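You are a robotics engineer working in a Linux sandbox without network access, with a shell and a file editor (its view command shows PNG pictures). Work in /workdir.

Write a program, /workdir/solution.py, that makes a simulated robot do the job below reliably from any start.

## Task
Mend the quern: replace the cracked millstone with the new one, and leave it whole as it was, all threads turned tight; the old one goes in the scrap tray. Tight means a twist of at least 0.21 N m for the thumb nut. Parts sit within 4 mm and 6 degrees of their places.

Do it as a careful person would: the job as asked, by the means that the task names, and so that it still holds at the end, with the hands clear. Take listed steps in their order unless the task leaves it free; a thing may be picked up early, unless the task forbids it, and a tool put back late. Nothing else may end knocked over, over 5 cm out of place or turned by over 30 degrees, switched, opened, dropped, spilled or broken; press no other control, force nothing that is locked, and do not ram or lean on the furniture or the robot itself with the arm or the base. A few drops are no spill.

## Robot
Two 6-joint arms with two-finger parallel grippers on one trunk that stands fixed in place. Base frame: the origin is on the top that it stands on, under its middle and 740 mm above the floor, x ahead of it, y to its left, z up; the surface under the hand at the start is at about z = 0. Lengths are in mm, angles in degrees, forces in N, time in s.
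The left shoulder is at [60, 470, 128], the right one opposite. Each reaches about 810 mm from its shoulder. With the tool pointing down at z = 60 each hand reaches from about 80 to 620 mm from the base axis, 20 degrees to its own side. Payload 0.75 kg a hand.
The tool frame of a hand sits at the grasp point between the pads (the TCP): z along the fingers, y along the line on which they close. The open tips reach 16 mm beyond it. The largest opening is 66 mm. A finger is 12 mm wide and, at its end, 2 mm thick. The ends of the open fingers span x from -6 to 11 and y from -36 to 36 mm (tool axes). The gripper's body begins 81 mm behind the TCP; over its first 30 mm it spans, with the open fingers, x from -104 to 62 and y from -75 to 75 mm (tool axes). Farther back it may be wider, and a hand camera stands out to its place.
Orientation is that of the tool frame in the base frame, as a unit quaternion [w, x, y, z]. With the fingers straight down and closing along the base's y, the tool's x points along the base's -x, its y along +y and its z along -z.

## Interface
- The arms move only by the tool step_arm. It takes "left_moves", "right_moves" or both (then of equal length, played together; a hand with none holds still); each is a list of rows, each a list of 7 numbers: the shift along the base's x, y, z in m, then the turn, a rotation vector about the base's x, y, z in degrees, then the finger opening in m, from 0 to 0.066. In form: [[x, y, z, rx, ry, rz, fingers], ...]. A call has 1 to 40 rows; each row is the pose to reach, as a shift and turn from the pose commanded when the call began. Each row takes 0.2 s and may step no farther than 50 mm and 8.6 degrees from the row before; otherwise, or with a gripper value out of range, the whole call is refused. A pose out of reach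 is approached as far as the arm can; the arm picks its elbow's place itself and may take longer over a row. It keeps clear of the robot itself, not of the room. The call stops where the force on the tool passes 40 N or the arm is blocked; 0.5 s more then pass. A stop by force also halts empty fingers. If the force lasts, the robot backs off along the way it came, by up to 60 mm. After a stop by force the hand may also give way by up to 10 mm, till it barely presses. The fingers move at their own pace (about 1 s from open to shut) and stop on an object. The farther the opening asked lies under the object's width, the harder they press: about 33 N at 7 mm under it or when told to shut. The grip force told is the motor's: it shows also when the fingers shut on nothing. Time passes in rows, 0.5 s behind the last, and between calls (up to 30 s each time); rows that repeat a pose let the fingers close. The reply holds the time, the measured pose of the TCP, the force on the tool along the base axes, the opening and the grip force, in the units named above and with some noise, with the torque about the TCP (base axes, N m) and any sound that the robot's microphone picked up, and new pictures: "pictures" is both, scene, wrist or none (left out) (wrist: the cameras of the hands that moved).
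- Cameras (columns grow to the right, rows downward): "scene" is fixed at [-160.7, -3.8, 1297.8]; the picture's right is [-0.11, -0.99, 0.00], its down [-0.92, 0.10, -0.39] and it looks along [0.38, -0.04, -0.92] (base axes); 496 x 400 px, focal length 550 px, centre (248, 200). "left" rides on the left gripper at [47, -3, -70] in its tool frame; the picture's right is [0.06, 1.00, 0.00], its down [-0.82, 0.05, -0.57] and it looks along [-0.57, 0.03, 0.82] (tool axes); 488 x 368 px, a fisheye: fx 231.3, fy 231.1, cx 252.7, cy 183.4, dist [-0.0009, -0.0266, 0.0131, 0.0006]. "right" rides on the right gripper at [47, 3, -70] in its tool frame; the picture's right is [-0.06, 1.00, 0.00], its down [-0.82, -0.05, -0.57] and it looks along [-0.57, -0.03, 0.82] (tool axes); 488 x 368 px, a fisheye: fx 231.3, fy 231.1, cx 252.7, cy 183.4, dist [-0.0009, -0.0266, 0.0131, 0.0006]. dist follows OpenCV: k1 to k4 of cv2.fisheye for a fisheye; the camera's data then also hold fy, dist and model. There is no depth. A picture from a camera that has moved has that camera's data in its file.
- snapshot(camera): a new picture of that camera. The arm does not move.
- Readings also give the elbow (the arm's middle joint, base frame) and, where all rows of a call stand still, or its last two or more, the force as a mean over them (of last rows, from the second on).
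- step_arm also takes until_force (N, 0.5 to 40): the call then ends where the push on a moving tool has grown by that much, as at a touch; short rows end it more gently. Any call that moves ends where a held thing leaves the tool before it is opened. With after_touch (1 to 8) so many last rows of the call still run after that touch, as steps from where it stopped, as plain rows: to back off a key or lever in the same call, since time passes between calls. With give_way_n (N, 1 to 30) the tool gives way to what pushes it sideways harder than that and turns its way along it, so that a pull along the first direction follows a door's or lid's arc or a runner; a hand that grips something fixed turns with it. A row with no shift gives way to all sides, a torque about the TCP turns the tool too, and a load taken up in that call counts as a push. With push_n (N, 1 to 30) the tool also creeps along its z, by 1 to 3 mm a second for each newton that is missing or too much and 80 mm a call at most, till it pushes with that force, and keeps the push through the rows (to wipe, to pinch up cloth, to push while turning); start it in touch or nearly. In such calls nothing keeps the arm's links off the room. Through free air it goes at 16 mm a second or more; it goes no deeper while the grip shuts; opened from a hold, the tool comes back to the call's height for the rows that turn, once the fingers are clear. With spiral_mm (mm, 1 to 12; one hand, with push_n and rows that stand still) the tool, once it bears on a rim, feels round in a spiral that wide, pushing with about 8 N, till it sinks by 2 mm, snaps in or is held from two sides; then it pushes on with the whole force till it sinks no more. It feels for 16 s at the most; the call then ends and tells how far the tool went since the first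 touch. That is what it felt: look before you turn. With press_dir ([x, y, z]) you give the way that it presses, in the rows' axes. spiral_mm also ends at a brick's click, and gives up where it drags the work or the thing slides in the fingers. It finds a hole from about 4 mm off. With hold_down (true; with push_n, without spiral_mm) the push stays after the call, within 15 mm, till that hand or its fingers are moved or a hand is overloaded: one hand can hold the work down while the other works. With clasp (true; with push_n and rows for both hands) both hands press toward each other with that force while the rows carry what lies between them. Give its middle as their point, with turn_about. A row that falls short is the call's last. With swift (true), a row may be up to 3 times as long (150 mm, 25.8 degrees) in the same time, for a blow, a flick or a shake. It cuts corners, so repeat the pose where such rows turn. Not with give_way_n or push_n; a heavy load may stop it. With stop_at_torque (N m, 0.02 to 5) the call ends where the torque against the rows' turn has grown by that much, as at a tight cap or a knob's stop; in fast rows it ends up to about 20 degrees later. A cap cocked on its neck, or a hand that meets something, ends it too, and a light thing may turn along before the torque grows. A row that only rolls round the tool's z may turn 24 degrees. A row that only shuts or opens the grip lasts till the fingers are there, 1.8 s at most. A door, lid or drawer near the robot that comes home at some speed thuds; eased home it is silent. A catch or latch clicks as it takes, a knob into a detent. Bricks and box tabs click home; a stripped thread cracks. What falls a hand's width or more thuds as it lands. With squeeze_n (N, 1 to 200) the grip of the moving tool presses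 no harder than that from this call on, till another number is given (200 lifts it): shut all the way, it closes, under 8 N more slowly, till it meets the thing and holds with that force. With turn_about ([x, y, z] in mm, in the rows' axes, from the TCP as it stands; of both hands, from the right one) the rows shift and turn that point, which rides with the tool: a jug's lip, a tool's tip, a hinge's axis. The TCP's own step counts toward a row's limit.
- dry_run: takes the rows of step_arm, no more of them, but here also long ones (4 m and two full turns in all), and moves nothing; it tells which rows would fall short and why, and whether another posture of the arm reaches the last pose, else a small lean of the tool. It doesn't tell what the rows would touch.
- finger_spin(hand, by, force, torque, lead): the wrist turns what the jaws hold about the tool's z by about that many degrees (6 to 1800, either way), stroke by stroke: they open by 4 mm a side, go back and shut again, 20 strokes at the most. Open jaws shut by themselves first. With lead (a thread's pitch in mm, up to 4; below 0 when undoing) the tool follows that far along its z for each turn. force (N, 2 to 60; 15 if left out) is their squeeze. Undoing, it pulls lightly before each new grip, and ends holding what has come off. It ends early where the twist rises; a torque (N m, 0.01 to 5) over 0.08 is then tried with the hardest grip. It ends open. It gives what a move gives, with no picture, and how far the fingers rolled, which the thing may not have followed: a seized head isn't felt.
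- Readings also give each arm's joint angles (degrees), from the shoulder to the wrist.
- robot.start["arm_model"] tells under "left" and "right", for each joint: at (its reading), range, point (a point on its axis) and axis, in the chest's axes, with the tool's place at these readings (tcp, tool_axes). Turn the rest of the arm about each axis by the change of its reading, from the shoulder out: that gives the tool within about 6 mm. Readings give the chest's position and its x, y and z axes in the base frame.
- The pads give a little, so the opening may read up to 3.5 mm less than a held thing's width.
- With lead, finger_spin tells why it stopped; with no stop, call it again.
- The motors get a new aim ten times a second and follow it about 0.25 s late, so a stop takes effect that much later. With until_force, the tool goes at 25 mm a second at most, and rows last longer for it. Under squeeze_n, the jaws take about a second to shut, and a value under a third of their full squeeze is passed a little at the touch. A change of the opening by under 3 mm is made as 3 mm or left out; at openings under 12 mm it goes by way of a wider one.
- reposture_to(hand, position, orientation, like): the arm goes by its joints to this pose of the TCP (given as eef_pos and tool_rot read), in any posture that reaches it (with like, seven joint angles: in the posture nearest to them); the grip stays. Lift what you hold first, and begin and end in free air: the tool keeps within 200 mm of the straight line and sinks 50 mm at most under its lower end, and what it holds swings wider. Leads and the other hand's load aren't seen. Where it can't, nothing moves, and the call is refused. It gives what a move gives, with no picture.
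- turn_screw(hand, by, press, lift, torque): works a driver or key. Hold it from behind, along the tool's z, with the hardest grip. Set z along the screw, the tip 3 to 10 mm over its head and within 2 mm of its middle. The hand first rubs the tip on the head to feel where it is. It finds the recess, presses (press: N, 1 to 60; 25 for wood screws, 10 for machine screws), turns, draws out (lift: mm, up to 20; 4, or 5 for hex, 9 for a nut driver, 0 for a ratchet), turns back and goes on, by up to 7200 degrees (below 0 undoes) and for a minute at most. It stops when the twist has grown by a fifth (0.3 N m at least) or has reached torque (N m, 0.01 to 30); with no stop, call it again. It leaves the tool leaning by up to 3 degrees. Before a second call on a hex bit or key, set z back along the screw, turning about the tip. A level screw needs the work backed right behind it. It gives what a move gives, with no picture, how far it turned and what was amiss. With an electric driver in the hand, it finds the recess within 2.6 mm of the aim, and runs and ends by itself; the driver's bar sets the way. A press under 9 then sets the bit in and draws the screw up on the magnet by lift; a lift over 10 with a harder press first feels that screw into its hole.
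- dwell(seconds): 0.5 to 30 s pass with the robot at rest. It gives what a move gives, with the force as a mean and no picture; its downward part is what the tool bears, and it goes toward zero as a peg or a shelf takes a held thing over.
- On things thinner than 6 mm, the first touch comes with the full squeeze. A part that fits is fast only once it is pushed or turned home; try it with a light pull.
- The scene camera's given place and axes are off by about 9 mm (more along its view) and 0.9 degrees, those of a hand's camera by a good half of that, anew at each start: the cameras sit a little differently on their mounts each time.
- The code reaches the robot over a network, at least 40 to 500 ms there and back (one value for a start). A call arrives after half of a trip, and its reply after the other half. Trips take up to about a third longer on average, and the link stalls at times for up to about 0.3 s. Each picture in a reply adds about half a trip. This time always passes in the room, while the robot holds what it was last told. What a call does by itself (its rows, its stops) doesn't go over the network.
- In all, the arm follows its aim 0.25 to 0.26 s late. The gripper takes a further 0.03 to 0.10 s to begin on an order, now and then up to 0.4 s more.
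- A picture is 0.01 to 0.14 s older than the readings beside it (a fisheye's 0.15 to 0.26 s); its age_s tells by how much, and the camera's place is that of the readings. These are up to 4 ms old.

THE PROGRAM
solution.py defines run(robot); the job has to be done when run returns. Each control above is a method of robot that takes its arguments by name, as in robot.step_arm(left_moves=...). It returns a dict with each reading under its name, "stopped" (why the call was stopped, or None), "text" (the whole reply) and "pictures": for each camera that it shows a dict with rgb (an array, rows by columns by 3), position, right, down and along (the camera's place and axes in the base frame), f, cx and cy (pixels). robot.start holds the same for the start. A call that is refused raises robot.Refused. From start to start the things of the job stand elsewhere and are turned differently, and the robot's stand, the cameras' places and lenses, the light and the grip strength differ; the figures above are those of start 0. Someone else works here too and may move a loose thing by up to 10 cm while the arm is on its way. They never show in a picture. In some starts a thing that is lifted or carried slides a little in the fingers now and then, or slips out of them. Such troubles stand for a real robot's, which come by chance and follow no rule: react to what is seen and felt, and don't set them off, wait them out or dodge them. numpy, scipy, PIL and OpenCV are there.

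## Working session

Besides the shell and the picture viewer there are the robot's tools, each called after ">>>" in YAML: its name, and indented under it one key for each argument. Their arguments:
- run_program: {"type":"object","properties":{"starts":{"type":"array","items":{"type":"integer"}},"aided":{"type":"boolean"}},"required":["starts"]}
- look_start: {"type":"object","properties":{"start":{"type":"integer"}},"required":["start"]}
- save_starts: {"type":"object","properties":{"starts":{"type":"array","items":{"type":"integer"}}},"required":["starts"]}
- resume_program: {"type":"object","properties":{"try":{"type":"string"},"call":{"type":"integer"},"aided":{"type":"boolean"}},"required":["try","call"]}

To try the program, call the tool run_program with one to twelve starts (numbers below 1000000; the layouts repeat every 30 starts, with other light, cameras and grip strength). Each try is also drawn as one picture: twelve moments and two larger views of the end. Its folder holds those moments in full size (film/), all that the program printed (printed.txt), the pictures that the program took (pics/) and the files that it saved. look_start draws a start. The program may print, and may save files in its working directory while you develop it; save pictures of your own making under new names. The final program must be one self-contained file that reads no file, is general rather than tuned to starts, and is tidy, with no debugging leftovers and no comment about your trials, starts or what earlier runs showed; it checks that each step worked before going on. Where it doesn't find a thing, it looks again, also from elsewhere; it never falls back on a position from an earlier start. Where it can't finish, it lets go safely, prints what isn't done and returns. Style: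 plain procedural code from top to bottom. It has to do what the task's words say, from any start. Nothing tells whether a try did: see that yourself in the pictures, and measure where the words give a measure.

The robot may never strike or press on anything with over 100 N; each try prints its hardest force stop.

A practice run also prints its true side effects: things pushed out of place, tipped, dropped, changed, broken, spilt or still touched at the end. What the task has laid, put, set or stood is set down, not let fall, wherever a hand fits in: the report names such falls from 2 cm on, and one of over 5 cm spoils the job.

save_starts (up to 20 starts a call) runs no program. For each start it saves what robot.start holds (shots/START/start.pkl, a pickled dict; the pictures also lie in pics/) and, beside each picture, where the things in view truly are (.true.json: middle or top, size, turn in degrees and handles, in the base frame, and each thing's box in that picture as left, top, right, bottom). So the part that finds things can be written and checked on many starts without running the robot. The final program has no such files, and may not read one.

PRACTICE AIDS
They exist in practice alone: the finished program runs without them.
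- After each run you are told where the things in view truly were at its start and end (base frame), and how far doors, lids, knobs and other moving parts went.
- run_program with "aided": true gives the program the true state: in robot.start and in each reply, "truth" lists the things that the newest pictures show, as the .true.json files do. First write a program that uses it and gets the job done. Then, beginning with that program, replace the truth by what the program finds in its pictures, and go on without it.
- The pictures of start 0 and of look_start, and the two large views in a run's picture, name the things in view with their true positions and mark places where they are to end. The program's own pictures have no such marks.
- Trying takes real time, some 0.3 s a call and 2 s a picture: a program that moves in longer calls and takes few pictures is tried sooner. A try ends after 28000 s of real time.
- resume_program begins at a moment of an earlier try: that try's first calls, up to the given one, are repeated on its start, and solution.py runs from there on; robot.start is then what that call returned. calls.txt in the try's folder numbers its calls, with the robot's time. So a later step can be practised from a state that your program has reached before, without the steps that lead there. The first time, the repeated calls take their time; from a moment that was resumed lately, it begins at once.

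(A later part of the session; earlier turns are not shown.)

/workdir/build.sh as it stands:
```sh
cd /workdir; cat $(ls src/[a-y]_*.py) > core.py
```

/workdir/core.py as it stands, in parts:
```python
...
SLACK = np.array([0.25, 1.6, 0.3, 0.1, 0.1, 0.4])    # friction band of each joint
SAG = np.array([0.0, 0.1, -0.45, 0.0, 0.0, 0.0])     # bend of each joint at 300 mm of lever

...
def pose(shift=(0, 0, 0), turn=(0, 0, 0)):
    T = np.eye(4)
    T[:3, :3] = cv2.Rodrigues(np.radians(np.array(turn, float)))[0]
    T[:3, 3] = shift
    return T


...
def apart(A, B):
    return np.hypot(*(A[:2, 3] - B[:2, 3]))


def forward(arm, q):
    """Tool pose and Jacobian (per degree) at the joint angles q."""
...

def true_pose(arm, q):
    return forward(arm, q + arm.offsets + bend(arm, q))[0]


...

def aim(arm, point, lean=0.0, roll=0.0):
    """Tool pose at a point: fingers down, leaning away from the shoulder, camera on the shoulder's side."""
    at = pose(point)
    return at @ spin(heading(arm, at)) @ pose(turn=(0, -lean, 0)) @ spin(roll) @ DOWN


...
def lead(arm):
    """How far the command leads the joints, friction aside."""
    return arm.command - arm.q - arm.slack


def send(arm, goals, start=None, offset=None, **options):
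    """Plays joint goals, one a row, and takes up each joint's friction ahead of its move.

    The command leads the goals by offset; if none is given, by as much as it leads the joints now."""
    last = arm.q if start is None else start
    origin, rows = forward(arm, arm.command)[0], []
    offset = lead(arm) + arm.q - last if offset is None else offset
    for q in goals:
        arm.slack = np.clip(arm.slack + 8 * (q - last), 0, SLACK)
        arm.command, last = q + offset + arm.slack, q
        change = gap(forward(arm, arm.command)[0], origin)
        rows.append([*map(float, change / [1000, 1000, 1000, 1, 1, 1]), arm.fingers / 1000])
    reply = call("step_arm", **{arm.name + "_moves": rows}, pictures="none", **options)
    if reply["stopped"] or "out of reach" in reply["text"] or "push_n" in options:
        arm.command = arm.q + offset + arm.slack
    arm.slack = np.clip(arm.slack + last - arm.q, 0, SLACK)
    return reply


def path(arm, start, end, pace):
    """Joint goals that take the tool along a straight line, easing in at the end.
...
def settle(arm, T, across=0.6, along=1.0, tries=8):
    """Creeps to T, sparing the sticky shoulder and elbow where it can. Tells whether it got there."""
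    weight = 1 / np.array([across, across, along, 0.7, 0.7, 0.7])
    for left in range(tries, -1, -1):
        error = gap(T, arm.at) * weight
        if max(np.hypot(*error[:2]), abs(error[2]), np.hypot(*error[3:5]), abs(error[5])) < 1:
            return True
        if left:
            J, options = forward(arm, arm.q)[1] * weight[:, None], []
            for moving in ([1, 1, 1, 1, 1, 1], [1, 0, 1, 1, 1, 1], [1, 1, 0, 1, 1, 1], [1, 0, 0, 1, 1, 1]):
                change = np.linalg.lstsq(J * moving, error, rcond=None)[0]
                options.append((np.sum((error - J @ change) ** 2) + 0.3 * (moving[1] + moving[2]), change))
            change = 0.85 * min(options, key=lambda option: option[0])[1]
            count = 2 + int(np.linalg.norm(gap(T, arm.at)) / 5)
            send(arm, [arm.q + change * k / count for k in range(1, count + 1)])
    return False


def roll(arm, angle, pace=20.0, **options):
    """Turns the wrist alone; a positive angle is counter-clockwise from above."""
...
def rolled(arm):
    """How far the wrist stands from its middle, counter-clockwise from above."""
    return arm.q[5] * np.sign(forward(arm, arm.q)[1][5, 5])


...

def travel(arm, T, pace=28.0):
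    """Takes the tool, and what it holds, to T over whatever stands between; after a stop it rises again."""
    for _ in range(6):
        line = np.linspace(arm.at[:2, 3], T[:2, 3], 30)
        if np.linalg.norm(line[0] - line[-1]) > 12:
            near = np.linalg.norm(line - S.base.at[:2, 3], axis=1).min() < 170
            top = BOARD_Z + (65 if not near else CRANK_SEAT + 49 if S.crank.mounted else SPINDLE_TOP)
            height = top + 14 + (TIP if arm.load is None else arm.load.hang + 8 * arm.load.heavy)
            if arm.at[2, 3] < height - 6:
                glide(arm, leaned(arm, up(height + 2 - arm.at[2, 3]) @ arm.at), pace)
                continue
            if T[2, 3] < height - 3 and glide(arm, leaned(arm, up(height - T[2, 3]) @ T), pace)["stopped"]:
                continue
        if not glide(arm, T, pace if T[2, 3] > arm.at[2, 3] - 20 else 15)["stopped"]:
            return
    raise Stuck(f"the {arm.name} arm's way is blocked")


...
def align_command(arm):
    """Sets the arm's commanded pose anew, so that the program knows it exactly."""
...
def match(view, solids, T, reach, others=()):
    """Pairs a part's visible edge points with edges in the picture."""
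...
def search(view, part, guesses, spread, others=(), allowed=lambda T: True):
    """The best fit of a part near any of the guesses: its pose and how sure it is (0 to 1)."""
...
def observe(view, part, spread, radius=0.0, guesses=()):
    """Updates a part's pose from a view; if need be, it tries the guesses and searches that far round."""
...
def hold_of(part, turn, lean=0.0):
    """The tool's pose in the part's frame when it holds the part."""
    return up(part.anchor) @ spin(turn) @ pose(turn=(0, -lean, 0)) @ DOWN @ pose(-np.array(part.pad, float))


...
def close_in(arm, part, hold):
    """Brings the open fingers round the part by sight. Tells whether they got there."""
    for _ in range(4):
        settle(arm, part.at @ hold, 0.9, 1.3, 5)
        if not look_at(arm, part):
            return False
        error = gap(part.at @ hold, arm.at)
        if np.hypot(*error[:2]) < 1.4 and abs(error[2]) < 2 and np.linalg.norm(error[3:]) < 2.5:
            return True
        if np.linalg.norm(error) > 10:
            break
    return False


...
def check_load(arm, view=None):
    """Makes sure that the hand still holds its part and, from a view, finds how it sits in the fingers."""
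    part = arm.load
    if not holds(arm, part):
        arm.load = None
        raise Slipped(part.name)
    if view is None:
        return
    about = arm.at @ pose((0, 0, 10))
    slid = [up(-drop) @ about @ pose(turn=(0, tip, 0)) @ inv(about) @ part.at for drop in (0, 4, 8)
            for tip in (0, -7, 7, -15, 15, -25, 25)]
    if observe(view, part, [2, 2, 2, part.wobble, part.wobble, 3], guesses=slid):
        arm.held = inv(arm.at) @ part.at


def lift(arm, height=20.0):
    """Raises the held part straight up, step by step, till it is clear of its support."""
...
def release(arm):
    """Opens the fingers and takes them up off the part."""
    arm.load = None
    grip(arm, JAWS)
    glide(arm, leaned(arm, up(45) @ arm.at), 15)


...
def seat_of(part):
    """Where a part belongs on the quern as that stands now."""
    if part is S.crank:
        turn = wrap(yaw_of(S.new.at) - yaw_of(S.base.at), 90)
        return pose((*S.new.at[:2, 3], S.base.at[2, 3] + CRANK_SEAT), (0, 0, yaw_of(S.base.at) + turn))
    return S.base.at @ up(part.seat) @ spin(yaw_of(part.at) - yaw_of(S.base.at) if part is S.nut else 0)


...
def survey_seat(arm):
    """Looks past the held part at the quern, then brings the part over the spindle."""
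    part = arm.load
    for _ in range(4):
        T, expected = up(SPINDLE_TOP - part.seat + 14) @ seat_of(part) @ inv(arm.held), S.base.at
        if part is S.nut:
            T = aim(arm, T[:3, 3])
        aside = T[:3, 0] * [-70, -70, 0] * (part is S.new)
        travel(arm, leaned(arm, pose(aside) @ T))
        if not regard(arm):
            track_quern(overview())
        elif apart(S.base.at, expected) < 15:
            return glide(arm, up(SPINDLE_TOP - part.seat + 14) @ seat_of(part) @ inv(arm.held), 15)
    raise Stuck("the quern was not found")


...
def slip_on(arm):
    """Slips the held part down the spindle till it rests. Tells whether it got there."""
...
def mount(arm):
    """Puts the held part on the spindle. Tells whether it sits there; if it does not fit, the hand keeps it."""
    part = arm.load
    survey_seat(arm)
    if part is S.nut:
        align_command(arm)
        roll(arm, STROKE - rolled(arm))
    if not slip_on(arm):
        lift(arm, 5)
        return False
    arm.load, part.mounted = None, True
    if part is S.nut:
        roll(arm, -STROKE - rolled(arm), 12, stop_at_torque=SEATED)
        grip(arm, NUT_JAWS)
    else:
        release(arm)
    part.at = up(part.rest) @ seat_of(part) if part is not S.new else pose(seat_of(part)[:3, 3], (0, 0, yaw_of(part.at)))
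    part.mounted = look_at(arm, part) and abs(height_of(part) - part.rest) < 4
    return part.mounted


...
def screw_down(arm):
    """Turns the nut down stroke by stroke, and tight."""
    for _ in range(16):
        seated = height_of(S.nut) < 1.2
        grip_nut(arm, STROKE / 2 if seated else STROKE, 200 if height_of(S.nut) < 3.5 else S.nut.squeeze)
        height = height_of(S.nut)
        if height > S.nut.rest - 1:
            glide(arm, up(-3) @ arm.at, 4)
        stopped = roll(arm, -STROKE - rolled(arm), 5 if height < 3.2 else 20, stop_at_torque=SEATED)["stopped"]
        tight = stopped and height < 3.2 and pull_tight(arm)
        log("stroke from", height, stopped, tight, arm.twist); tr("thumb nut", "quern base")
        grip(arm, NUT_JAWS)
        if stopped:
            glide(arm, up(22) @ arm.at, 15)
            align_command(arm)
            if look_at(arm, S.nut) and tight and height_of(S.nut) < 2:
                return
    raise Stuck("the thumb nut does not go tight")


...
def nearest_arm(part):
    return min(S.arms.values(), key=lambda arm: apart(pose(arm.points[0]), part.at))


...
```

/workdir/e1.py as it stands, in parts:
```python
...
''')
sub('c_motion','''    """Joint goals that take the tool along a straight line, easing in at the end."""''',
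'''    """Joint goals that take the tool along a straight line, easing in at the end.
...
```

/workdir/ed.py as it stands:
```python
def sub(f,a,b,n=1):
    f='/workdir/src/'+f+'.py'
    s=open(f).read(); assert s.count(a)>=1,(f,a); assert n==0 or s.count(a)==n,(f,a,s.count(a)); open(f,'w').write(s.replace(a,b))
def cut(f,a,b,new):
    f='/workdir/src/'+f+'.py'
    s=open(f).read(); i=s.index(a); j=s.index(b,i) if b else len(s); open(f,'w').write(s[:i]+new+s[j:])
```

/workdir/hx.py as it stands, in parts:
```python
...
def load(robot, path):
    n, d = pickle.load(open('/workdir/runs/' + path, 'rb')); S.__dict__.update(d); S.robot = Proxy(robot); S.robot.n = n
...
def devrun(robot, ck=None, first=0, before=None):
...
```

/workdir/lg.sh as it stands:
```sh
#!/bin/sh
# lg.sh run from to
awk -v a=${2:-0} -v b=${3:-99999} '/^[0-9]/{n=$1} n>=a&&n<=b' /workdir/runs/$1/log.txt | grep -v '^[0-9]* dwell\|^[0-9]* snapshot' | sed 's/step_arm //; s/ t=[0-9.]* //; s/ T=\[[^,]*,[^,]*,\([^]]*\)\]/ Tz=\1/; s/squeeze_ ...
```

```bash
cd /workdir; sh lg.sh 028_start15 425 475 190
```

```text
 thumb nut seen 0.76 [256.3 172.6 36. ] yaw 8.1 tilt 0.2 change [-0. 1.3 -1. -0. -0. -0. ]
426 l rows=7 at=[251.7 178.5 200. ] tilt=[-0.2 -0.2] j7=81.9 F=[0.3, -0.3, -2.0] Tz= 0.02 w=28.6/18.4
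427 l rows=20 at=[297.7 22.2 206.5] tilt=[-0.6 -1.7] j7=10.6 F=[-2.9, 6.2, -3.1] Tz= -0.02 w=28.6/18.2
428 l rows=5 at=[300.4 7.3 205.9] tilt=[-0.5 -1.8] j7=2.5 F=[-3.1, 6.9, -3.0] Tz= -0.02 w=28.6/18.7
429 l rows=4 at=[301.5 0.8 177.6] tilt=[-0.3 -0.5] j7=2.0 F=[0.5, -0.3, 1.1] Tz= 0.01 w=28.6/18.2
 thumb nut seen 0.84 [301.4 0.7 156.2] yaw -77.9 tilt 0.4 change [-0.1 0.1 0.3 -0. -0. -0. ]
 quern seen 0.87 [302.8 4.5 10.9] yaw -100.9 tilt 0.0
432 l rows=2 at=[303.3 3.8 171.9] tilt=[ 0.3 -0. ] j7=1.9 F=[4.3, -6.1, 0.8] Tz= -0.02 w=28.6/18.2
433 reposture_tohand=left l rows=0 at=[304.4 5.5 175.3] tilt=[-0.1 1.1] j7=1.4 F=[0.1, -0.3, -2.2] Tz= 0.02 w=28.6/18.0
434 l rows=8 at=[304.3 4.1 181. ] tilt=[-0.7 1.1] j7=159.9 F=[3.2, -6.5, 1.0] Tz= 0.03 w=28.6/18.4
435 l rows=5 at=[303. 5.1 164.4] tilt=[0.5 0.4] j7=160.6 F=[4.9, -8.1, 1.7] Tz= 0.0 w=28.6/18.1
 thumb nut seen 0.92 [302.4 4.9 144.3] yaw 81.0 tilt 0.6 change [-0.1 -0.3 0.6 0. 0. -0. ]
 quern seen 0.88 [302.2 5.1 10.6] yaw -100.9 tilt 0.0
 hover [-0.2 0.2 -0.7 -0.6 -0.3 -0. ]
438 l rows=2 at=[301.9 5.6 161.7] tilt=[-0.1 0.1] j7=160.6 F=[4.1, -8.0, 1.0] Tz= -0.02 w=28.6/18.7
439 l rows=2 at=[302.3 5.4 160.3] tilt=[-0.3 -0. ] j7=160.6 F=[3.7, -7.1, 0.4] Tz= 0.0 w=28.6/18.2
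440 l rows=2 at=[302.8 5.4 153. ] tilt=[-0.2 0.1] j7=160.6 F=[1.2, -3.0, 1.3] Tz= 0.02 w=28.6/18.1
441 l rows=2 at=[302.4 5.3 151.9] tilt=[0. 0.] j7=160.7 F=[0.8, -2.1, 3.6] Tz= -0.03 w=28.6/18.0
442 l rows=2 at=[302.3 5.4 151.9] tilt=[-0.1 0.1] j7=160.7 F=[2.0, -6.8, 3.9] Tz= 0.04 w=28.6/18.5
443 l rows=2 at=[302.3 5.5 151.8] tilt=[-0.5 -0.3] j7=160.7 F=[3.3, -7.3, 5.7] Tz= -0.01 w=28.6/18.2
444 l rows=2 at=[301.8 6.7 155.5] tilt=[-0.2 -0.1] j7=160.6 F=[-1.1, 3.3, -3.0] Tz= -0.01 w=28.6/18.5
 thumb nut seen 0.92 [301.7 5.8 135.9] yaw 81.1 tilt 0.3 change [ 0. -0.2 0.3 0. 0. 0. ]
 quern seen 0.83 [302. 5.7 10.9] yaw -101.0 tilt 0.0
 slip_on 0 True 12.786284398145838
 truth millstone [300.0, 6.0, 94.0] yaw -102.0 tilt 0
 truth quern crank [299.0, 5.0, 140.0] yaw -102.0 tilt 0
 truth thumb nut [300.0, 6.0, 143.0] yaw -129.0 tilt 0
 truth quern base [298.0, -4.0, 75.0] yaw -101.0 tilt 0
447push_n=5 spiral_mm=3 press_dir=[0, 0, -1] l rows=2 at=[300.6 7.4 151.2] tilt=[-0.5 -0.5] j7=161.3 F=[-4.4, 8.0, 7.5] Tz= 0.02 w=28.4/18.2 # the left tool went since the first touch: [-1.6
448 l rows=2 at=[300.8 6.6 150.7] tilt=[-0.2 -0.1] j7=161.0 F=[-8.9, 17.0, 10.0] Tz= -0.02 w=28.6/18.5
449 l rows=2 at=[301.3 3.9 147.7] tilt=[-0.7 0.4] j7=161.0 F=[-6.3, 10.7, 8.6] Tz= 0.0 w=28.6/18.2
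450 l rows=3 at=[301.2 3.6 147.3] tilt=[-0.5 0. ] j7=161.4 F=[-1.3, -0.7, 8.1] Tz= 0.03 w=28.4/18.3
451 l rows=3 at=[301.2 3.5 147.2] tilt=[-1.1 -0.2] j7=161.4 F=[-1.1, -2.7, 7.5] Tz= 0.06 w=28.4/18.0
452 l rows=3 at=[301. 3.7 146.7] tilt=[-0.9 -0.4] j7=160.9 F=[-1.0, -2.1, 12.8] Tz= -0.01 w=28.4/18.5
453 l rows=2 at=[301.2 3.4 146.3] tilt=[-0.7 -0.4] j7=160.9 F=[-4.3, 8.9, 8.4] Tz= 0.02 w=28.4/18.1
 thumb nut seen 0.47 [300.3 16.1 122.7] yaw 80.7 tilt 14.3 change [-0.8 13.7 -3.7 14.9 1.6 0.1]
 quern seen 0.75 [300.5 7.8 11.1] yaw -100.8 tilt 0.0
 slip_on 1 True -0.6651125608642872
 truth millstone [298.0, 8.0, 94.0] yaw -102.0 tilt 0
 truth quern crank [298.0, 6.0, 140.0] yaw -102.0 tilt 0
 truth thumb nut [299.0, 7.0, 139.0] yaw -129.0 tilt 0
 truth quern base [297.0, -2.0, 75.0] yaw -101.0 tilt 0
456stop_at_torque=0.15 l rows=14 at=[282.6 -10.3 139.4] tilt=[-1.1 -0.1] j7=98.1 F=[2.7, -4.0, 1.6] Tz= -0.01 w=0.0/25.4 STOPPED stopped in row 6 (left hand): the held thing left the tool; t
457 l rows=2 at=[282.3 -9.5 139.2] tilt=[-0.9 -0.1] j7=98.1 F=[1.0, -1.4, 0.9] Tz= -0.01 w=44.3/0.1
 quern seen 0.80 [301.2 7.2 10.6] yaw -100.8 tilt 0.0
 thumb nut seen 0.94 [301.4 7.1 131.2] yaw 80.7 tilt 0.0 change [ 0.2 -0.1 0.1 -0. 0. -0. ]
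460 l rows=7 at=[282.3 -9.6 190.6] tilt=[-0.4 0. ] j7=98.5 F=[-3.1, 6.9, -3.5] Tz= 0.01 w=44.3/0.0
461 l rows=17 at=[301.9 6.1 191.9] tilt=[ 0.5 -0.6] j7=2.5 F=[5.6, -8.1, 2.5] Tz= 0.01 w=44.3/0.0
462 l rows=3 at=[302.7 8.3 177.1] tilt=[ 0.3 -0.1] j7=2.4 F=[4.2, -7.7, 1.6] Tz= 0.0 w=44.3/0.1
463 reposture_tohand=left l rows=0 at=[306.8 8.6 175. ] tilt=[-0.5 0.1] j7=2.0 F=[4.2, -8.1, 1.2] Tz= 0.03 w=44.3/0.1
 quern seen 0.96 [301. 6.9 10.7] yaw -100.9 tilt 0.0
 thumb nut seen 0.91 [301.2 6.6 132.1] yaw 80.7 tilt 0.0 change [ 0.2 -0.2 0.8 0. 0. -0. ]
466 l rows=8 at=[306.3 8.9 175.5] tilt=[-0.4 0.2] j7=160.0 F=[1.2, -2.6, -0.4] Tz= -0.02 w=44.3/0.1
467 l rows=6 at=[301.2 7.6 155.6] tilt=[-0.2 0.3] j7=160.7 F=[4.7, -8.1, 1.8] Tz= 0.05 w=44.3/0.0
468 l rows=2 at=[301.3 7.6 154.8] tilt=[-0. -0.2] j7=160.8 F=[2.9, -6.8, 1.0] Tz= 0.03 w=44.3/0.0
469 l rows=2 at=[301. 7.6 152.8] tilt=[-0. -0.2] j7=160.7 F=[2.6, -5.0, 0.2] Tz= -0.02 w=44.3/0.1
 quern seen 0.91 [300.7 7.4 10.8] yaw -100.9 tilt 0.0
 thumb nut seen 0.94 [300.6 7.5 131.7] yaw 80.7 tilt 0.0 change [-0.1 0.1 -0.5 0. -0. 0. ]
472squeeze_n=20 l rows=2 at=[300.3 7.3 154.3] tilt=[-0.1 -0.3] j7=160.6 F=[-1.5, 1.6, -0.5] Tz= 0.0 w=29.2/18.2
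473 l rows=2 at=[300.9 6.9 153.2] tilt=[-0.2 -0.4] j7=160.6 F=[2.5, -7.4, 1.9] Tz= -0.01 w=29.2/18.5
474stop_at_torque=0.15 l rows=9 at=[300.7 6.5 152.8] tilt=[-0.8 -0.4] j7=0.7 F=[2.1, -4.0, -0.3] Tz= 0.01 w=29.0/18.4
475stop_at_torque=0.15 l rows=9 at=[300.4 7. 152.3] tilt=[-0.7 -0.4] j7=-159.3 F=[1.2, -4.6, -0.1] Tz= 0.02 w=29.0/17.9
 stroke from 8.695277238134338 None None 0.02
 truth thumb nut [299.0, 7.0, 138.0] yaw -52.0 tilt 0
 truth quern base [297.0, -2.0, 75.0] yaw -101.0 tilt 0
```

```bash
cd /workdir; export OMP_NUM_THREADS=1; cat > e4.py <<'E'
from ed import *
sub('a_head','''SAG = np''','''LEAD = 4.2                     # a command that leads the shoulder by more lifts no harder
BURDEN = 415.0                 # the longest lever at which the shoulder lifts a stone with ease
SAG = np''')
sub('b_pose','''def true_pose(arm, q):''','''def lever(arm, q):
    """How far from the shoulder the weight of the loaded arm acts."""
    return abs(np.degrees(forward(arm, q)[1][2] @ [0, 1, -0.36, 0, -0.27, 0]))


def true_pose(arm, q):''')
sub('c_motion','''    offset = lead(arm) + arm.q - last if offset is None else offset
''','''    offset = lead(arm) + arm.q - last if offset is None else offset
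    offset[1] = max(offset[1], -LEAD)
''')
sub('c_motion','''    if reply["stopped"] or "out of reach" in reply["text"] or "push_n" in options:
        arm.command = arm.q + offset + arm.slack
    arm.slack = np.clip(arm.slack + last - arm.q, 0, SLACK)
    return reply
''','''    if "out of reach" in reply["text"] or "push_n" in options:
        arm.command = arm.q + offset + arm.slack
    arm.slack = np.clip(arm.slack + last - arm.q, 0, SLACK)
    if reply["stopped"]:
        arm.command, arm.slack = arm.q - [0, 0.4, 0.2, 0, 0, 0], SLACK * [0.5, 1, 1, 0.5, 0.5, 0.5]
    return reply
''')
sub('c_motion','''        if left:
            J, options''','''        if arm.force[2] > 9:
            send(arm, [arm.q] * 2, offset=free)
            break
        if left:
            J, options''')
sub('c_motion','''    weight = 1 / np.array([across, across, along, 0.7, 0.7, 0.7])
''','''    weight, free = 1 / np.array([across, across, along, 0.7, 0.7, 0.7]), lead(arm)
''')
sub('c_motion','''def travel(arm, T, pace=28.0):''','''def draw_in(arm):
    """Swings a stone in by the wrist, at its height, where it is too far out for the shoulder to lift."""
    goals = [arm.q]
    while lever(arm, goals[-1]) > BURDEN and len(goals) < 25:
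        rise = forward(arm, goals[-1])[1][2]
        goals.append(goals[-1] + [0, 0, -2 * rise[4] / rise[2], 0, 2, 0])
    if len(goals) > 1:
        send(arm, goals[1:])
        check_load(arm)


def travel(arm, T, pace=28.0):''')
sub('c_motion','''            if T[2, 3] < height - 3 and glide''','''            if arm.load is not None and arm.load.heavy and reach(arm, T) < reach(arm, arm.at) - 30:
                draw_in(arm)
            if T[2, 3] < height - 3 and glide''')
sub('b_pose','''def aim(arm''','''def reach(arm, T):
    return apart(T, pose(arm.points[0]))


def aim(arm''')
sub('h_job','key=lambda arm: apart(pose(arm.points[0]), part.at))','key=lambda arm: reach(arm, part.at))')
sub('g_hands','''    """The tool's pose in the part's frame when it holds the part."""
    return up(part.anchor) @ spin''','''    """The tool's pose in the part's frame when it holds the part, with the fingertips equally low at any lean."""
    dip = 9 * np.sin(np.radians(abs(lean))) - (TIP - part.pad[2]) * (1 - np.cos(np.radians(lean)))
    return up(part.anchor + dip) @ spin''')
sub('g_hands','''abs(error[2]) < 2 and''','''-2 - 1.5 * part.heavy < error[2] < 2 and''')
cut('g_hands','''    about = arm.at @ pose((0, 0, 10))''','''    if observe(view, part, [2, 2, 2''','''    pads = arm.at @ up(10)
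    slid = [up(-drop) @ pads @ pose((x, 0, 0), (0, tip, 0)) @ inv(pads) @ part.at for drop in (0, 4, 8, -4)
            for x, tip in ((0, 0), (-4, 0), (4, 0), (0, -7), (0, 7), (0, -15), (0, 15), (0, -25), (0, 25))]
''')
cut('g_hands','''    if part is S.nut:
        align_command(arm)
        roll(arm, STROKE - rolled(arm))
''','''    part.at = up(part.rest) @ seat_of(part)''','''    if not slip_on(arm):
        lift(arm, 5)
        return False
    part.mounted = True
    release(arm)
''')
E
python3 e4.py; grep -n "reach" src/*.py | grep -v '"""' | cut -c1-150
```

```text
src/a_head.py:17:TIP = 16.0                     # the fingers reach this far beyond the TCP
src/b_pose.py:119:def reach(arm, T):
src/c_motion.py:31:    if "out of reach" in reply["text"] or "push_n" in options:
src/c_motion.py:61:        raise Stuck(f"the {arm.name} arm does not reach {np.round(T[:3, 3])}")
src/c_motion.py:157:            if arm.load is not None and arm.load.heavy and reach(arm, T) < reach(arm, arm.at) - 30:
src/d_vision.py:147:def nearest_edges(image, pixels, normals, reach):
src/d_vision.py:149:    s = np.arange(-reach - 1.5, reach + 1.51, 0.5)
src/d_vision.py:156:    score = ((here >= before) & (here > after)) * np.minimum(here, 3 + 0.2 * here) * np.exp(-0.85 * (s / reach) ** 2)
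src/d_vision.py:163:def match(view, solids, T, reach, others=()):
src/d_vision.py:169:    found, weight = nearest_edges(view.vivid, pixels[keep], normals[keep], reach)
src/d_vision.py:178:def refine(views, solids, T, spread, others=(), prior=None, reaches=(8, 6, 4, 3, 3, 2, 2)):
src/d_vision.py:183:    for reach in reaches:
src/d_vision.py:184:        pairs = [match(view, solids, T, reach, others) for view in views]
src/d_vision.py:192:            w = weight / (1 + (4 * error / reach) ** 2)
src/e_calib.py:3:def finger_pairs(arm, views, mount, reach):
src/e_calib.py:9:    edge, weight = nearest_edges(blend, pixels, normals, reach)
src/e_calib.py:42:    for reach in (6, 4, 2, 2):
src/e_calib.py:46:        pairs = [match(view, S.whole.solids, base, reach) for view in views]
src/e_calib.py:47:        tips = [finger_pairs(arm, own, mount, reach + 1) for arm, own, mount in zip(arms, by_arm, placed)]
src/e_calib.py:48:        x = least_squares(edge_errors, x, loss="cauchy", f_scale=reach / 3, max_nfev=4).x
src/f_parts.py:94:    fits = [refine([view], STONE, best @ spin(angle), [1, 1, 1, 1, 1, 5], screens(stone), reaches=(4, 3, 2, 2))[0]
src/f_parts.py:143:    reach = np.linalg.norm(P[..., :2] - arm.points[0][:2], axis=2)
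src/f_parts.py:144:    cost = (0.02 * distance + 0.5 * (175 - distance).clip(0) + (reach - 500).clip(0) + (200 - reach).clip(0)
src/h_job.py:19:    return min(S.arms.values(), key=lambda arm: reach(arm, part.at))
```

```bash
cd /workdir; export OMP_NUM_THREADS=1; cat > e5.py <<'E'
from ed import *
sub('b_pose','def reach(arm, T):','def stretch(arm, T):')
sub('c_motion','reach(arm, T) < reach(arm, arm.at)','stretch(arm, T) < stretch(arm, arm.at)')
sub('h_job','reach(arm, part.at)','stretch(arm, part.at)')
sub('g_hands','''    """Turns the nut down stroke by stroke, and tight."""
''','''    """Turns the nut down stroke by stroke, and tight."""
    align_command(arm)
''')
E
python3 e5.py; sh build.sh; cat > solution.py <<'E'
import sys; sys.path.insert(0, '/workdir')
from hx import *
def run(robot): devrun(robot, '028_start14/ck_2.pkl', first=2)
E
```

```text
(no output)
```

>>> resume_program:
  try: "028_start14"
  call: 249
  aided: true

```text
start 14: the program ran to its end; ended at 831 s after 309 calls; force stops 0; side effects: none; picture: runs/029_start14/film.png
truly, at the start (base frame, mm): quern base middle [335.0, 81.0, 75.0], turned -75.0 degrees; millstone middle [117.0, 173.0, 36.0], turned 174.0 degrees; quern crank middle [333.0, 88.0, 140.0], turned -75.0 degrees; thumb nut middle [333.0, 90.0, 130.0], turned -75.0 degrees; cracked millstone middle [333.0, 90.0, 94.0], turned -75.0 degrees; scrap top [272.0, -154.0, 15.0], turned -82.0 degrees; scrap tray middle [272.0, -154.0, 22.0], turned -82.0 degrees; quern board middle [314.0, 47.0, 6.0], turned -82.0 degrees; quern leaflet middle [654.0, 0.0, 133.0], turned -90.0 degrees
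truly, at the end (base frame, mm): quern base middle [333.0, 86.0, 75.0], turned -74.0 degrees; millstone middle [330.0, 96.0, 94.0], turned -75.0 degrees; quern crank middle [331.0, 94.0, 139.0], turned -75.0 degrees; thumb nut middle [331.0, 96.0, 130.0], turned 150.0 degrees; cracked millstone middle [272.0, -154.0, 44.0], turned -126.0 degrees; scrap top [272.0, -154.0, 15.0], turned -82.0 degrees; scrap tray middle [272.0, -154.0, 22.0], turned -82.0 degrees
CHECKPOINT 3 305
The new millstone slipped out of the fingers; looking for it.
CHECKPOINT 4 374
CHECKPOINT 5 424
CHECKPOINT 6 553
mended
calls 558 real 891 cpu 18
```

```bash
cd /workdir; export OMP_NUM_THREADS=1; python3 sm.py 029; sh lg.sh 029_start14 262 345 170 | grep -v "truth\|quern seen"
```

```text
== 029_start14
 ck 305 374 424 553 t 831.3 fmax (14, 417)
  322 STOPPED stopped in row 5 (left hand): the held thing left the tool; the commanded pose is  | 370 on0F -0.4 | 420 on0T -0.9 | 460 on0T 8.2 | 548 tight 0.39 | 553 mended | 558 calls 558 real 891 cpu 18
  P: The new millstone slipped out of the fingers; looking for it.
262 r rows=2 at=[332.6 94.8 109.3] tilt=[31.1 -7.2] j7=-16.6 F=[-2.2, -2.2, 0.4] Tz= 0.02 w=52.1/0.0
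263 r rows=2 at=[330.9 94.7 108.4] tilt=[30.7 -7.2] j7=-16.2 F=[0.3, 1.7, -2.2] Tz= -0.01 w=52.1/0.0
264 r rows=2 at=[331.4 95. 109.1] tilt=[30.9 -7.2] j7=-16.4 F=[1.6, 3.8, -0.4] Tz= -0.01 w=52.1/0.1
265 r rows=2 at=[333.2 95.9 112.3] tilt=[31.5 -7.8] j7=-15.9 F=[2.5, 5.2, 0.3] Tz= -0.02 w=52.1/0.1
266 r rows=2 at=[332.9 96. 112.7] tilt=[31.6 -7.8] j7=-16.1 F=[2.8, 6.1, -0.9] Tz= 0.05 w=52.1/0.1
 cracked millstone seen 0.62 [332.4 96.1 64.1] yaw -72.6 tilt 0.0 change [-0.2 0.5 -0.8 -0. -0. 0.7]
269 r rows=2 at=[332.4 95.6 113.1] tilt=[31.7 -7.7] j7=-16.4 F=[3.7, 7.2, 0.4] Tz= 0.04 w=26.7/33.5
270 r rows=3 at=[331.2 93.3 113.8] tilt=[30.8 -7.5] j7=-15.7 F=[1.4, 3.9, -5.4] Tz= -0.03 w=26.7/33.4
271 r rows=3 at=[331.5 93.9 119.9] tilt=[30.8 -7.1] j7=-15.9 F=[0.0, -0.1, -8.1] Tz= -0.02 w=26.7/33.5
272 r rows=5 at=[331.9 94.2 129.1] tilt=[30.7 -7.1] j7=-15.4 F=[-0.1, 1.0, -9.6] Tz= -0.01 w=26.7/33.2
273 r rows=5 at=[331.9 95.1 139.7] tilt=[30.7 -7.2] j7=-15.2 F=[1.9, 1.7, -10.8] Tz= -0.03 w=26.7/32.9
274 r rows=5 at=[332.6 96.3 148.5] tilt=[31.1 -7.4] j7=-14.6 F=[2.6, 3.7, -10.5] Tz= -0.02 w=26.7/33.3
275 r rows=5 at=[332.7 97. 163.8] tilt=[31.1 -7.4] j7=-14.2 F=[2.6, 4.0, -10.1] Tz= 0.0 w=26.7/33.5
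276 r rows=5 at=[332.8 97.5 174.4] tilt=[31.3 -7.7] j7=-13.4 F=[2.6, 6.7, -9.0] Tz= -0.03 w=26.7/33.1
277 r rows=5 at=[334.5 97.2 191.8] tilt=[31.8 -7.7] j7=-13.6 F=[2.7, 6.4, -7.2] Tz= -0.03 w=26.7/33.0
278 r rows=3 at=[334.1 96.2 196.4] tilt=[31.8 -7.7] j7=-13.3 F=[3.9, 6.5, -8.3] Tz= 0.01 w=26.7/33.2
 cracked millstone seen 0.66 [334. 96.3 148.9] yaw -73.1 tilt 0.4 change [ 0.1 -0.2 -0.2 -0.4 0.1 -0.3]
281 r rows=5 at=[333.5 95.1 216.3] tilt=[32.2 -8.1] j7=-12.7 F=[-2.4, -3.7, -8.2] Tz= -0.01 w=26.7/32.8
282 r rows=17 at=[286.1 12.2 220.9] tilt=[8.5 4.7] j7=-12.6 F=[2.9, 6.3, -2.4] Tz= -0.02 w=26.7/32.8
283 r rows=20 at=[295.5 -20.8 225.6] tilt=[ 9.7 -4.2] j7=3.3 F=[4.3, 8.1, -2.4] Tz= 0.03 w=26.7/33.1
284 r rows=20 at=[ 322. -104.6 225.5] tilt=[ 12.5 -25.9] j7=41.4 F=[3.1, 4.9, -2.8] Tz= -0.03 w=26.7/32.8
285 r rows=4 at=[ 329.5 -127. 223.4] tilt=[ 13.8 -30.8] j7=50.6 F=[2.4, 5.0, -4.0] Tz= -0.07 w=26.7/33.7
286 r rows=7 at=[ 334.6 -122.9 147.2] tilt=[ 13.7 -31.7] j7=58.8 F=[0.2, 0.6, -2.9] Tz= -0.07 w=26.7/32.9
 cracked millstone seen 0.65 [ 335.7 -121.7 97.5] yaw -126.8 tilt 1.0 change [-0.4 -0.1 -0.2 -0.4 0.6 0.2]
 scrap tray seen 0.94 [ 274.1 -152.1 10.3] yaw 9.0 tilt 0.0 change [ 5.4 -0.8 -0.7 -0. 0. 1.1]
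289 r rows=7 at=[ 272.8 -151.9 148.7] tilt=[ 14.2 -31.4] j7=67.1 F=[2.6, 4.4, -5.2] Tz= 0.03 w=26.7/33.0
290 r rows=5 at=[ 273.9 -155.8 95.5] tilt=[ 12.8 -31. ] j7=75.9 F=[0.2, 0.5, -3.0] Tz= -0.08 w=26.7/33.1
 cracked millstone seen 0.66 [ 274.7 -155.5 45.6] yaw -127.1 tilt 0.5 change [ 0.1 0. -0.3 0.1 0.4 -0.7]
293 r rows=5 at=[ 273.1 -152.8 76.9] tilt=[ 13.5 -31.4] j7=80.7 F=[-0.1, 1.1, -3.1] Tz= -0.1 w=26.7/33.1
294 r rows=3 at=[ 273.5 -152.1 70.8] tilt=[ 13.6 -31.3] j7=82.3 F=[0.0, 0.8, -2.8] Tz= -0.11 w=26.7/33.2
295 r rows=2 at=[ 272.8 -152.6 66. ] tilt=[ 13.6 -31.1] j7=82.9 F=[-0.1, 1.0, -2.7] Tz= -0.11 w=26.7/32.8
296 r rows=2 at=[ 273.4 -152.1 65.5] tilt=[ 14.2 -31.4] j7=83.9 F=[-2.2, -1.6, 5.5] Tz= -0.11 w=26.7/32.9
297 r rows=2 at=[ 273.5 -152. 65.4] tilt=[ 14.2 -31.4] j7=83.8 F=[-0.5, -0.6, 5.5] Tz= -0.28 w=26.7/33.2
 cracked millstone seen 0.70 [ 274.5 -151.7 16.4] yaw -125.7 tilt 0.7 change [-0.5 -0.5 0.6 -0.4 -0.3 -0.2]
300 r rows=2 at=[ 273. -152. 65.1] tilt=[ 14.2 -31.3] j7=84.0 F=[0.7, -0.4, -0.7] Tz= 0.06 w=51.8/0.1
301 r rows=5 at=[ 273.2 -153.3 112.3] tilt=[ 14.9 -31.5] j7=72.2 F=[0.3, 0.6, -3.5] Tz= 0.1 w=51.8/0.2
 cracked millstone seen 0.90 [ 274.7 -151.8 16.4] yaw -125.3 tilt 0.6 change [ 0.2 -0.1 -0. -0.1 0.1 0.4]
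 stone tilt 0.87 [ 274.6 -151.9 16.6] yaw -125.3 tilt 0.5
 scrap tray seen 0.91 [ 275.4 -151.3 10.2] yaw 8.5 tilt 0.1 change [ 1.3 0.7 -0.2 -0.1 0. -0.5]
 CHECKPOINT 3 305
306 r rows=5 at=[ 272.4 -154. 208. ] tilt=[ 14.9 -32. ] j7=58.6 F=[0.4, -0.6, -2.9] Tz= 0.06 w=51.8/0.1
307 r rows=17 at=[ 289.2 -441.7 248.8] tilt=[-0.3 -0.3] j7=3.0 F=[-1.5, 0.6, -2.5] Tz= -0.03 w=51.8/0.0
308 l rows=20 at=[213.9 325.6 203.8] tilt=[-2.9 4.7] j7=-44.4 F=[1.3, 0.3, 1.4] Tz= 0.02 w=52.4/0.0
309 l rows=20 at=[138.9 211.3 151.3] tilt=[ 0.1 11.2] j7=-95.2 F=[-1.1, 2.8, -1.1] Tz= -0.02 w=52.4/0.1
310 l rows=6 at=[116.9 177.3 130.7] tilt=[ 3. 13.1] j7=-112.8 F=[0.1, 3.1, -0.4] Tz= -0.04 w=52.4/0.3
 new millstone seen 0.81 [119.2 172.2 7.8] yaw -5.0 tilt 9.9 change [ 2.2 -4.1 -3.2 7. -7.7 -61.9]
 stone tilt 0.88 [119.4 172.2 8.1] yaw -5.0 tilt 10.5
 stone turn [(175, np.float64(44.9)), (-65, np.float64(14.1)), (56, np.float64(16.7))]
313 l rows=9 at=[111.4 166.9 137.6] tilt=[-13.2 8.9] j7=-73.0 F=[1.5, -3.0, 0.5] Tz= -0.04 w=52.4/0.0
314 l rows=5 at=[110.6 170.2 75.6] tilt=[-12.9 8.9] j7=-77.2 F=[-0.2, -0.4, 2.2] Tz= -0.07 w=52.4/0.1
 new millstone seen 0.88 [119.4 171. 7.9] yaw 175.0 tilt 10.0 change [ 0.1 -1.2 0. -0.5 0.2 0.4]
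 stone tilt 0.87 [119.5 171.1 8.1] yaw 175.0 tilt 10.2
 stone turn [(175, np.float64(38.3)), (-65, np.float64(11.4)), (56, np.float64(13.0))]
317 l rows=4 at=[111.9 169.7 54.3] tilt=[-13.3 8.7] j7=-79.1 F=[-0.2, 0.1, 2.6] Tz= -0.04 w=52.4/0.0
 new millstone seen 0.75 [119.7 170.8 7.7] yaw 173.8 tilt 10.2 change [ 0.3 -0.2 -0.2 0.3 -0.2 -1.1]
320 l rows=2 at=[111.9 170.5 53.4] tilt=[-13.2 8.6] j7=-79.0 F=[0.8, 0.5, 3.8] Tz= -0.04 w=26.0/32.7
321 l rows=3 at=[110.8 174.8 58.1] tilt=[-12.4 8.8] j7=-78.1 F=[0.5, -1.2, -8.2] Tz= 0.0 w=26.0/33.4
322 l rows=5 at=[109.8 168.6 83.3] tilt=[-13.8 8.8] j7=-76.7 F=[-1.2, 1.6, -0.4] Tz= -0.02 w=0.0/24.9 STOPPED stopped in row 5 (left hand): the held thing left the tool; 
323 l rows=2 at=[110.3 169.1 83.2] tilt=[-13.6 8.7] j7=-76.6 F=[-0.3, 0.8, -0.9] Tz= 0.04 w=52.1/0.0
324 l rows=3 at=[108.8 169.7 117.3] tilt=[-14.5 8.7] j7=-74.2 F=[0.3, -0.5, -2.6] Tz= 0.05 w=52.1/0.0
 new millstone seen 0.90 [119.1 167.6 8.1] yaw 172.6 tilt 9.7 change [ 1.6 -0.8 -2.9 1.8 -9.5 -1. ]
 stone tilt 0.87 [119.4 167.8 8.5] yaw 172.5 tilt 10.4
 stone turn [(173, np.float64(44.6)), (-67, np.float64(13.8)), (53, np.float64(15.7))]
327 l rows=2 at=[110.8 165.9 139. ] tilt=[-13.1 8.9] j7=-74.4 F=[-0.7, 2.0, -1.4] Tz= 0.02 w=52.1/0.0
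 new millstone seen 0.92 [119.1 167.5 7.7] yaw 172.5 tilt 9.8 change [-0.2 -0.2 -0.5 -0.3 0.1 -0. ]
 stone tilt 0.91 [119.2 167.5 7.9] yaw 172.5 tilt 10.2
 stone turn [(173, np.float64(45.5)), (-67, np.float64(18.0)), (53, np.float64(14.9))]
330 l rows=6 at=[113. 164.2 82.7] tilt=[-12.7 9.3] j7=-79.2 F=[-0.2, -0.7, 2.0] Tz= -0.07 w=52.1/0.0
 new millstone seen 0.85 [119.6 167. 7.8] yaw 172.3 tilt 9.9 change [ 0.5 -0.5 0.1 0. -0. -0.2]
 stone tilt 0.81 [119.7 167.1 8. ] yaw 172.3 tilt 10.2
 stone turn [(172, np.float64(38.1)), (-68, np.float64(14.3)), (53, np.float64(13.0))]
333 l rows=5 at=[111.5 165.6 56.8] tilt=[-13.1 9.5] j7=-81.8 F=[-1.0, 0.1, 1.8] Tz= -0.09 w=52.1/0.1
334 l rows=2 at=[111.1 166.1 52.6] tilt=[-12.6 9.7] j7=-82.2 F=[0.4, 2.3, 0.3] Tz= 0.02 w=52.1/0.1
 new millstone seen 0.72 [119.4 166.6 7.6] yaw 173.1 tilt 10.0 change [-0.3 -0.5 -0.3 -0.3 -0.1 0.8]
337 l rows=2 at=[111.3 166.3 52.3] tilt=[-12.4 9.4] j7=-81.5 F=[0.8, 2.2, 2.8] Tz= -0.01 w=26.0/33.0
338 l rows=3 at=[109.8 169.9 58.6] tilt=[-11.9 9.6] j7=-80.9 F=[0.2, -1.4, -8.2] Tz= 0.03 w=26.0/33.3
339 l rows=5 at=[111.5 166.7 78.2] tilt=[-12.2 9.4] j7=-79.2 F=[0.6, -1.1, -8.6] Tz= 0.01 w=26.0/32.8
 new millstone seen 0.67 [119.2 167.5 33.8] yaw 173.2 tilt 10.1 change [-0.4 0.6 -0.1 0.3 -0.1 0.4]
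342 l rows=9 at=[111.4 167.7 208.7] tilt=[-12.4 9.5] j7=-71.8 F=[0.0, -0.9, -7.6] Tz= 0.02 w=26.0/33.4
343 l rows=20 at=[318.1 89.3 203.6] tilt=[-12.8 -12.8] j7=3.6 F=[-2.3, 3.3, -6.2] Tz= 0.01 w=26.0/33.0
344 l rows=11 at=[386.2 61.8 199.1] tilt=[-11.1 -19.5] j7=29.7 F=[-4.1, 4.3, -7.5] Tz= -0.05 w=26.0/33.3
345 l rows=2 at=[389. 62.1 190.6] tilt=[-11.2 -20.6] j7=30.6 F=[3.9, -5.3, -3.9] Tz= 0.01 w=26.0/33.4
```

View /workdir/runs/029_start14/film.png

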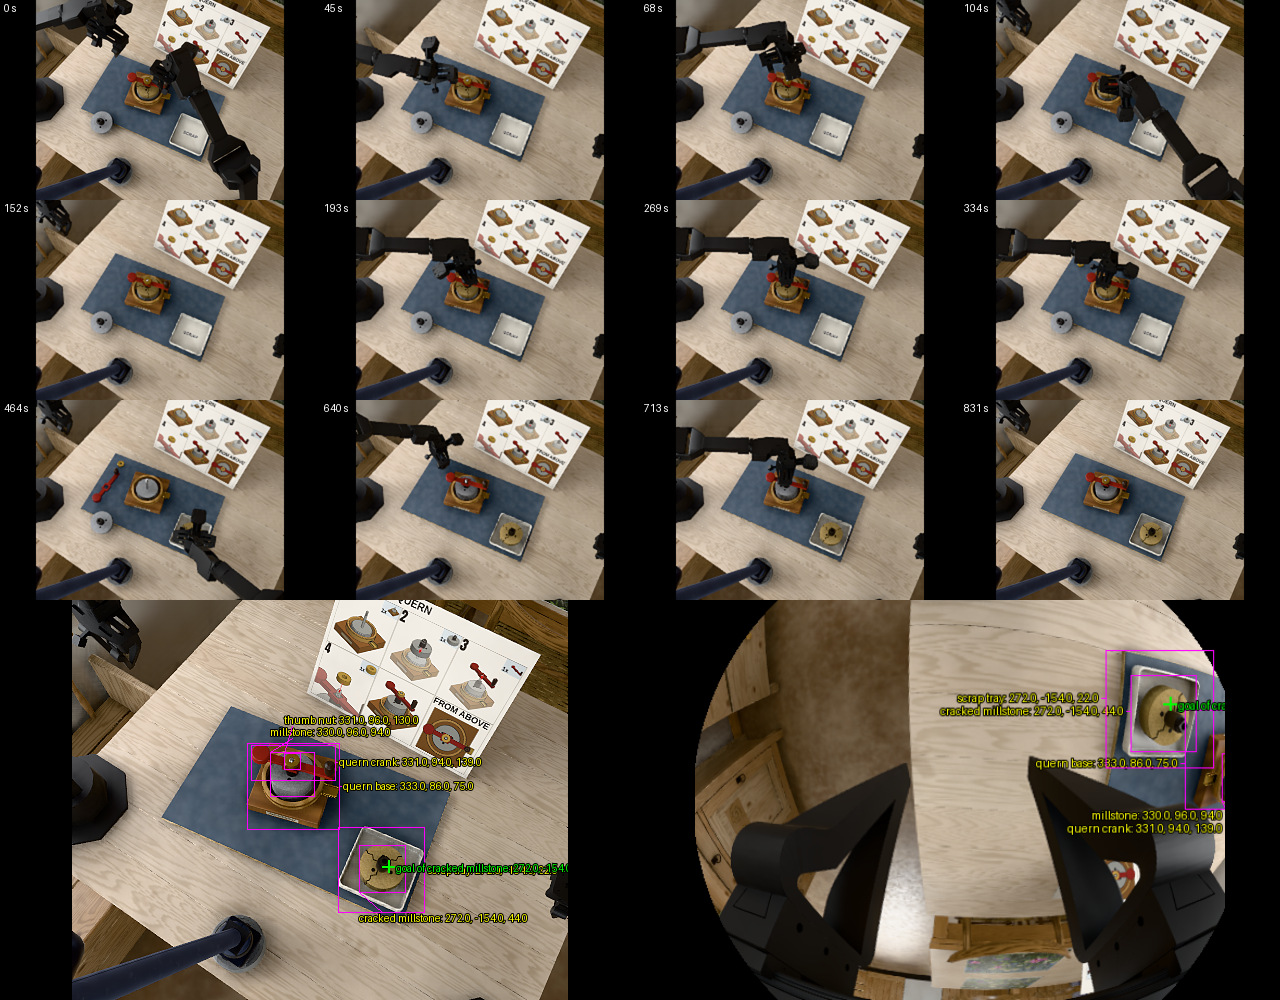

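```bash
cd /workdir; cat > final.py <<'E'
import re
src = open('/workdir/core.py').read().split('\n')
out = [l for l in src if not re.match(r'\s*(log|tr|say|save)\(', l)]
text = '\n'.join(out).rstrip('\n') + '\n'
assert not re.search(r'\b(log|tr|show|say|save)\(', text.replace('np.log(', ''))
open('/workdir/solution.py', 'w').write(text)
print(len(out), 'lines; longest', max(map(len, out)))
E
python3 final.py; python3 -m pyflakes solution.py 2>/dev/null; python3 -c "import ast;ast.parse(open('/workdir/solution.py').read())"
```

```text
1463 lines; longest 129
```

>>> run_program:
  starts: [34,35]

```text
start 34: the program ran to its end; ended at 895 s after 541 calls; force stops 0; side effects: none; picture: runs/030_start34/film.png
truly, at the start (base frame, mm): quern base middle [360.0, 40.0, 75.0], turned -85.0 degrees; millstone middle [164.0, 147.0, 39.0], turned -139.0 degrees; quern crank middle [360.0, 47.0, 140.0], turned -85.0 degrees; thumb nut middle [359.0, 49.0, 130.0], turned -85.0 degrees; cracked millstone middle [359.0, 49.0, 94.0], turned -85.0 degrees; scrap top [265.0, -178.0, 15.0], turned -89.0 degrees; scrap tray middle [265.0, -178.0, 22.0], turned -89.0 degrees; quern board middle [331.0, 16.0, 6.0], turned -89.0 degrees; quern leaflet middle [654.0, 7.0, 133.0], turned -86.0 degrees
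truly, at the end (base frame, mm): quern base middle [361.0, 47.0, 75.0], turned -81.0 degrees; millstone middle [359.0, 57.0, 94.0], turned -81.0 degrees; quern crank middle [359.0, 55.0, 139.0], turned -82.0 degrees; thumb nut middle [359.0, 57.0, 130.0], turned 145.0 degrees; cracked millstone middle [264.0, -178.0, 44.0], turned 76.0 degrees; scrap top [264.0, -178.0, 15.0], turned -89.0 degrees; scrap tray middle [264.0, -178.0, 22.0], turned -89.0 degrees
The quern is mended.

start 35: the program ran to its end; ended at 460 s after 297 calls; force stops 0; side effects: none; picture: runs/030_start35/film.png
truly, at the start (base frame, mm): quern base middle [355.0, -53.0, 75.0], turned -75.0 degrees; millstone middle [177.0, 177.0, 40.0], turned 9.0 degrees; quern crank middle [354.0, -46.0, 140.0], turned -75.0 degrees; thumb nut middle [353.0, -44.0, 130.0], turned -75.0 degrees; cracked millstone middle [353.0, -44.0, 94.0], turned -75.0 degrees; scrap top [268.0, -263.0, 15.0], turned -88.0 degrees; quern board middle [330.0, -67.0, 6.0], turned -88.0 degrees; scrap tray middle [268.0, -263.0, 22.0], turned -88.0 degrees; quern leaflet middle [666.0, 65.0, 133.0], turned -91.0 degrees
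truly, at the end (base frame, mm): quern base middle [353.0, -53.0, 75.0], turned -73.0 degrees; millstone middle [177.0, 177.0, 40.0], turned 9.0 degrees; quern crank middle [422.0, -232.0, 36.0], turned -120.0 degrees; thumb nut middle [231.0, -150.0, 18.0], turned -136.0 degrees; cracked millstone middle [267.0, -264.0, 44.0], turned 138.0 degrees; scrap top [268.0, -263.0, 15.0], turned -88.0 degrees; scrap tray middle [268.0, -263.0, 22.0], turned -88.0 degrees; quern board middle [330.0, -67.0, 6.0], turned -88.0 degrees
The cracked millstone slipped out of the fingers; looking for it.
Stopped: the left arm cannot carry the new millstone to its place. Not done: fit the new stone; fit the crank; fit and tighten the thumb nut.
```

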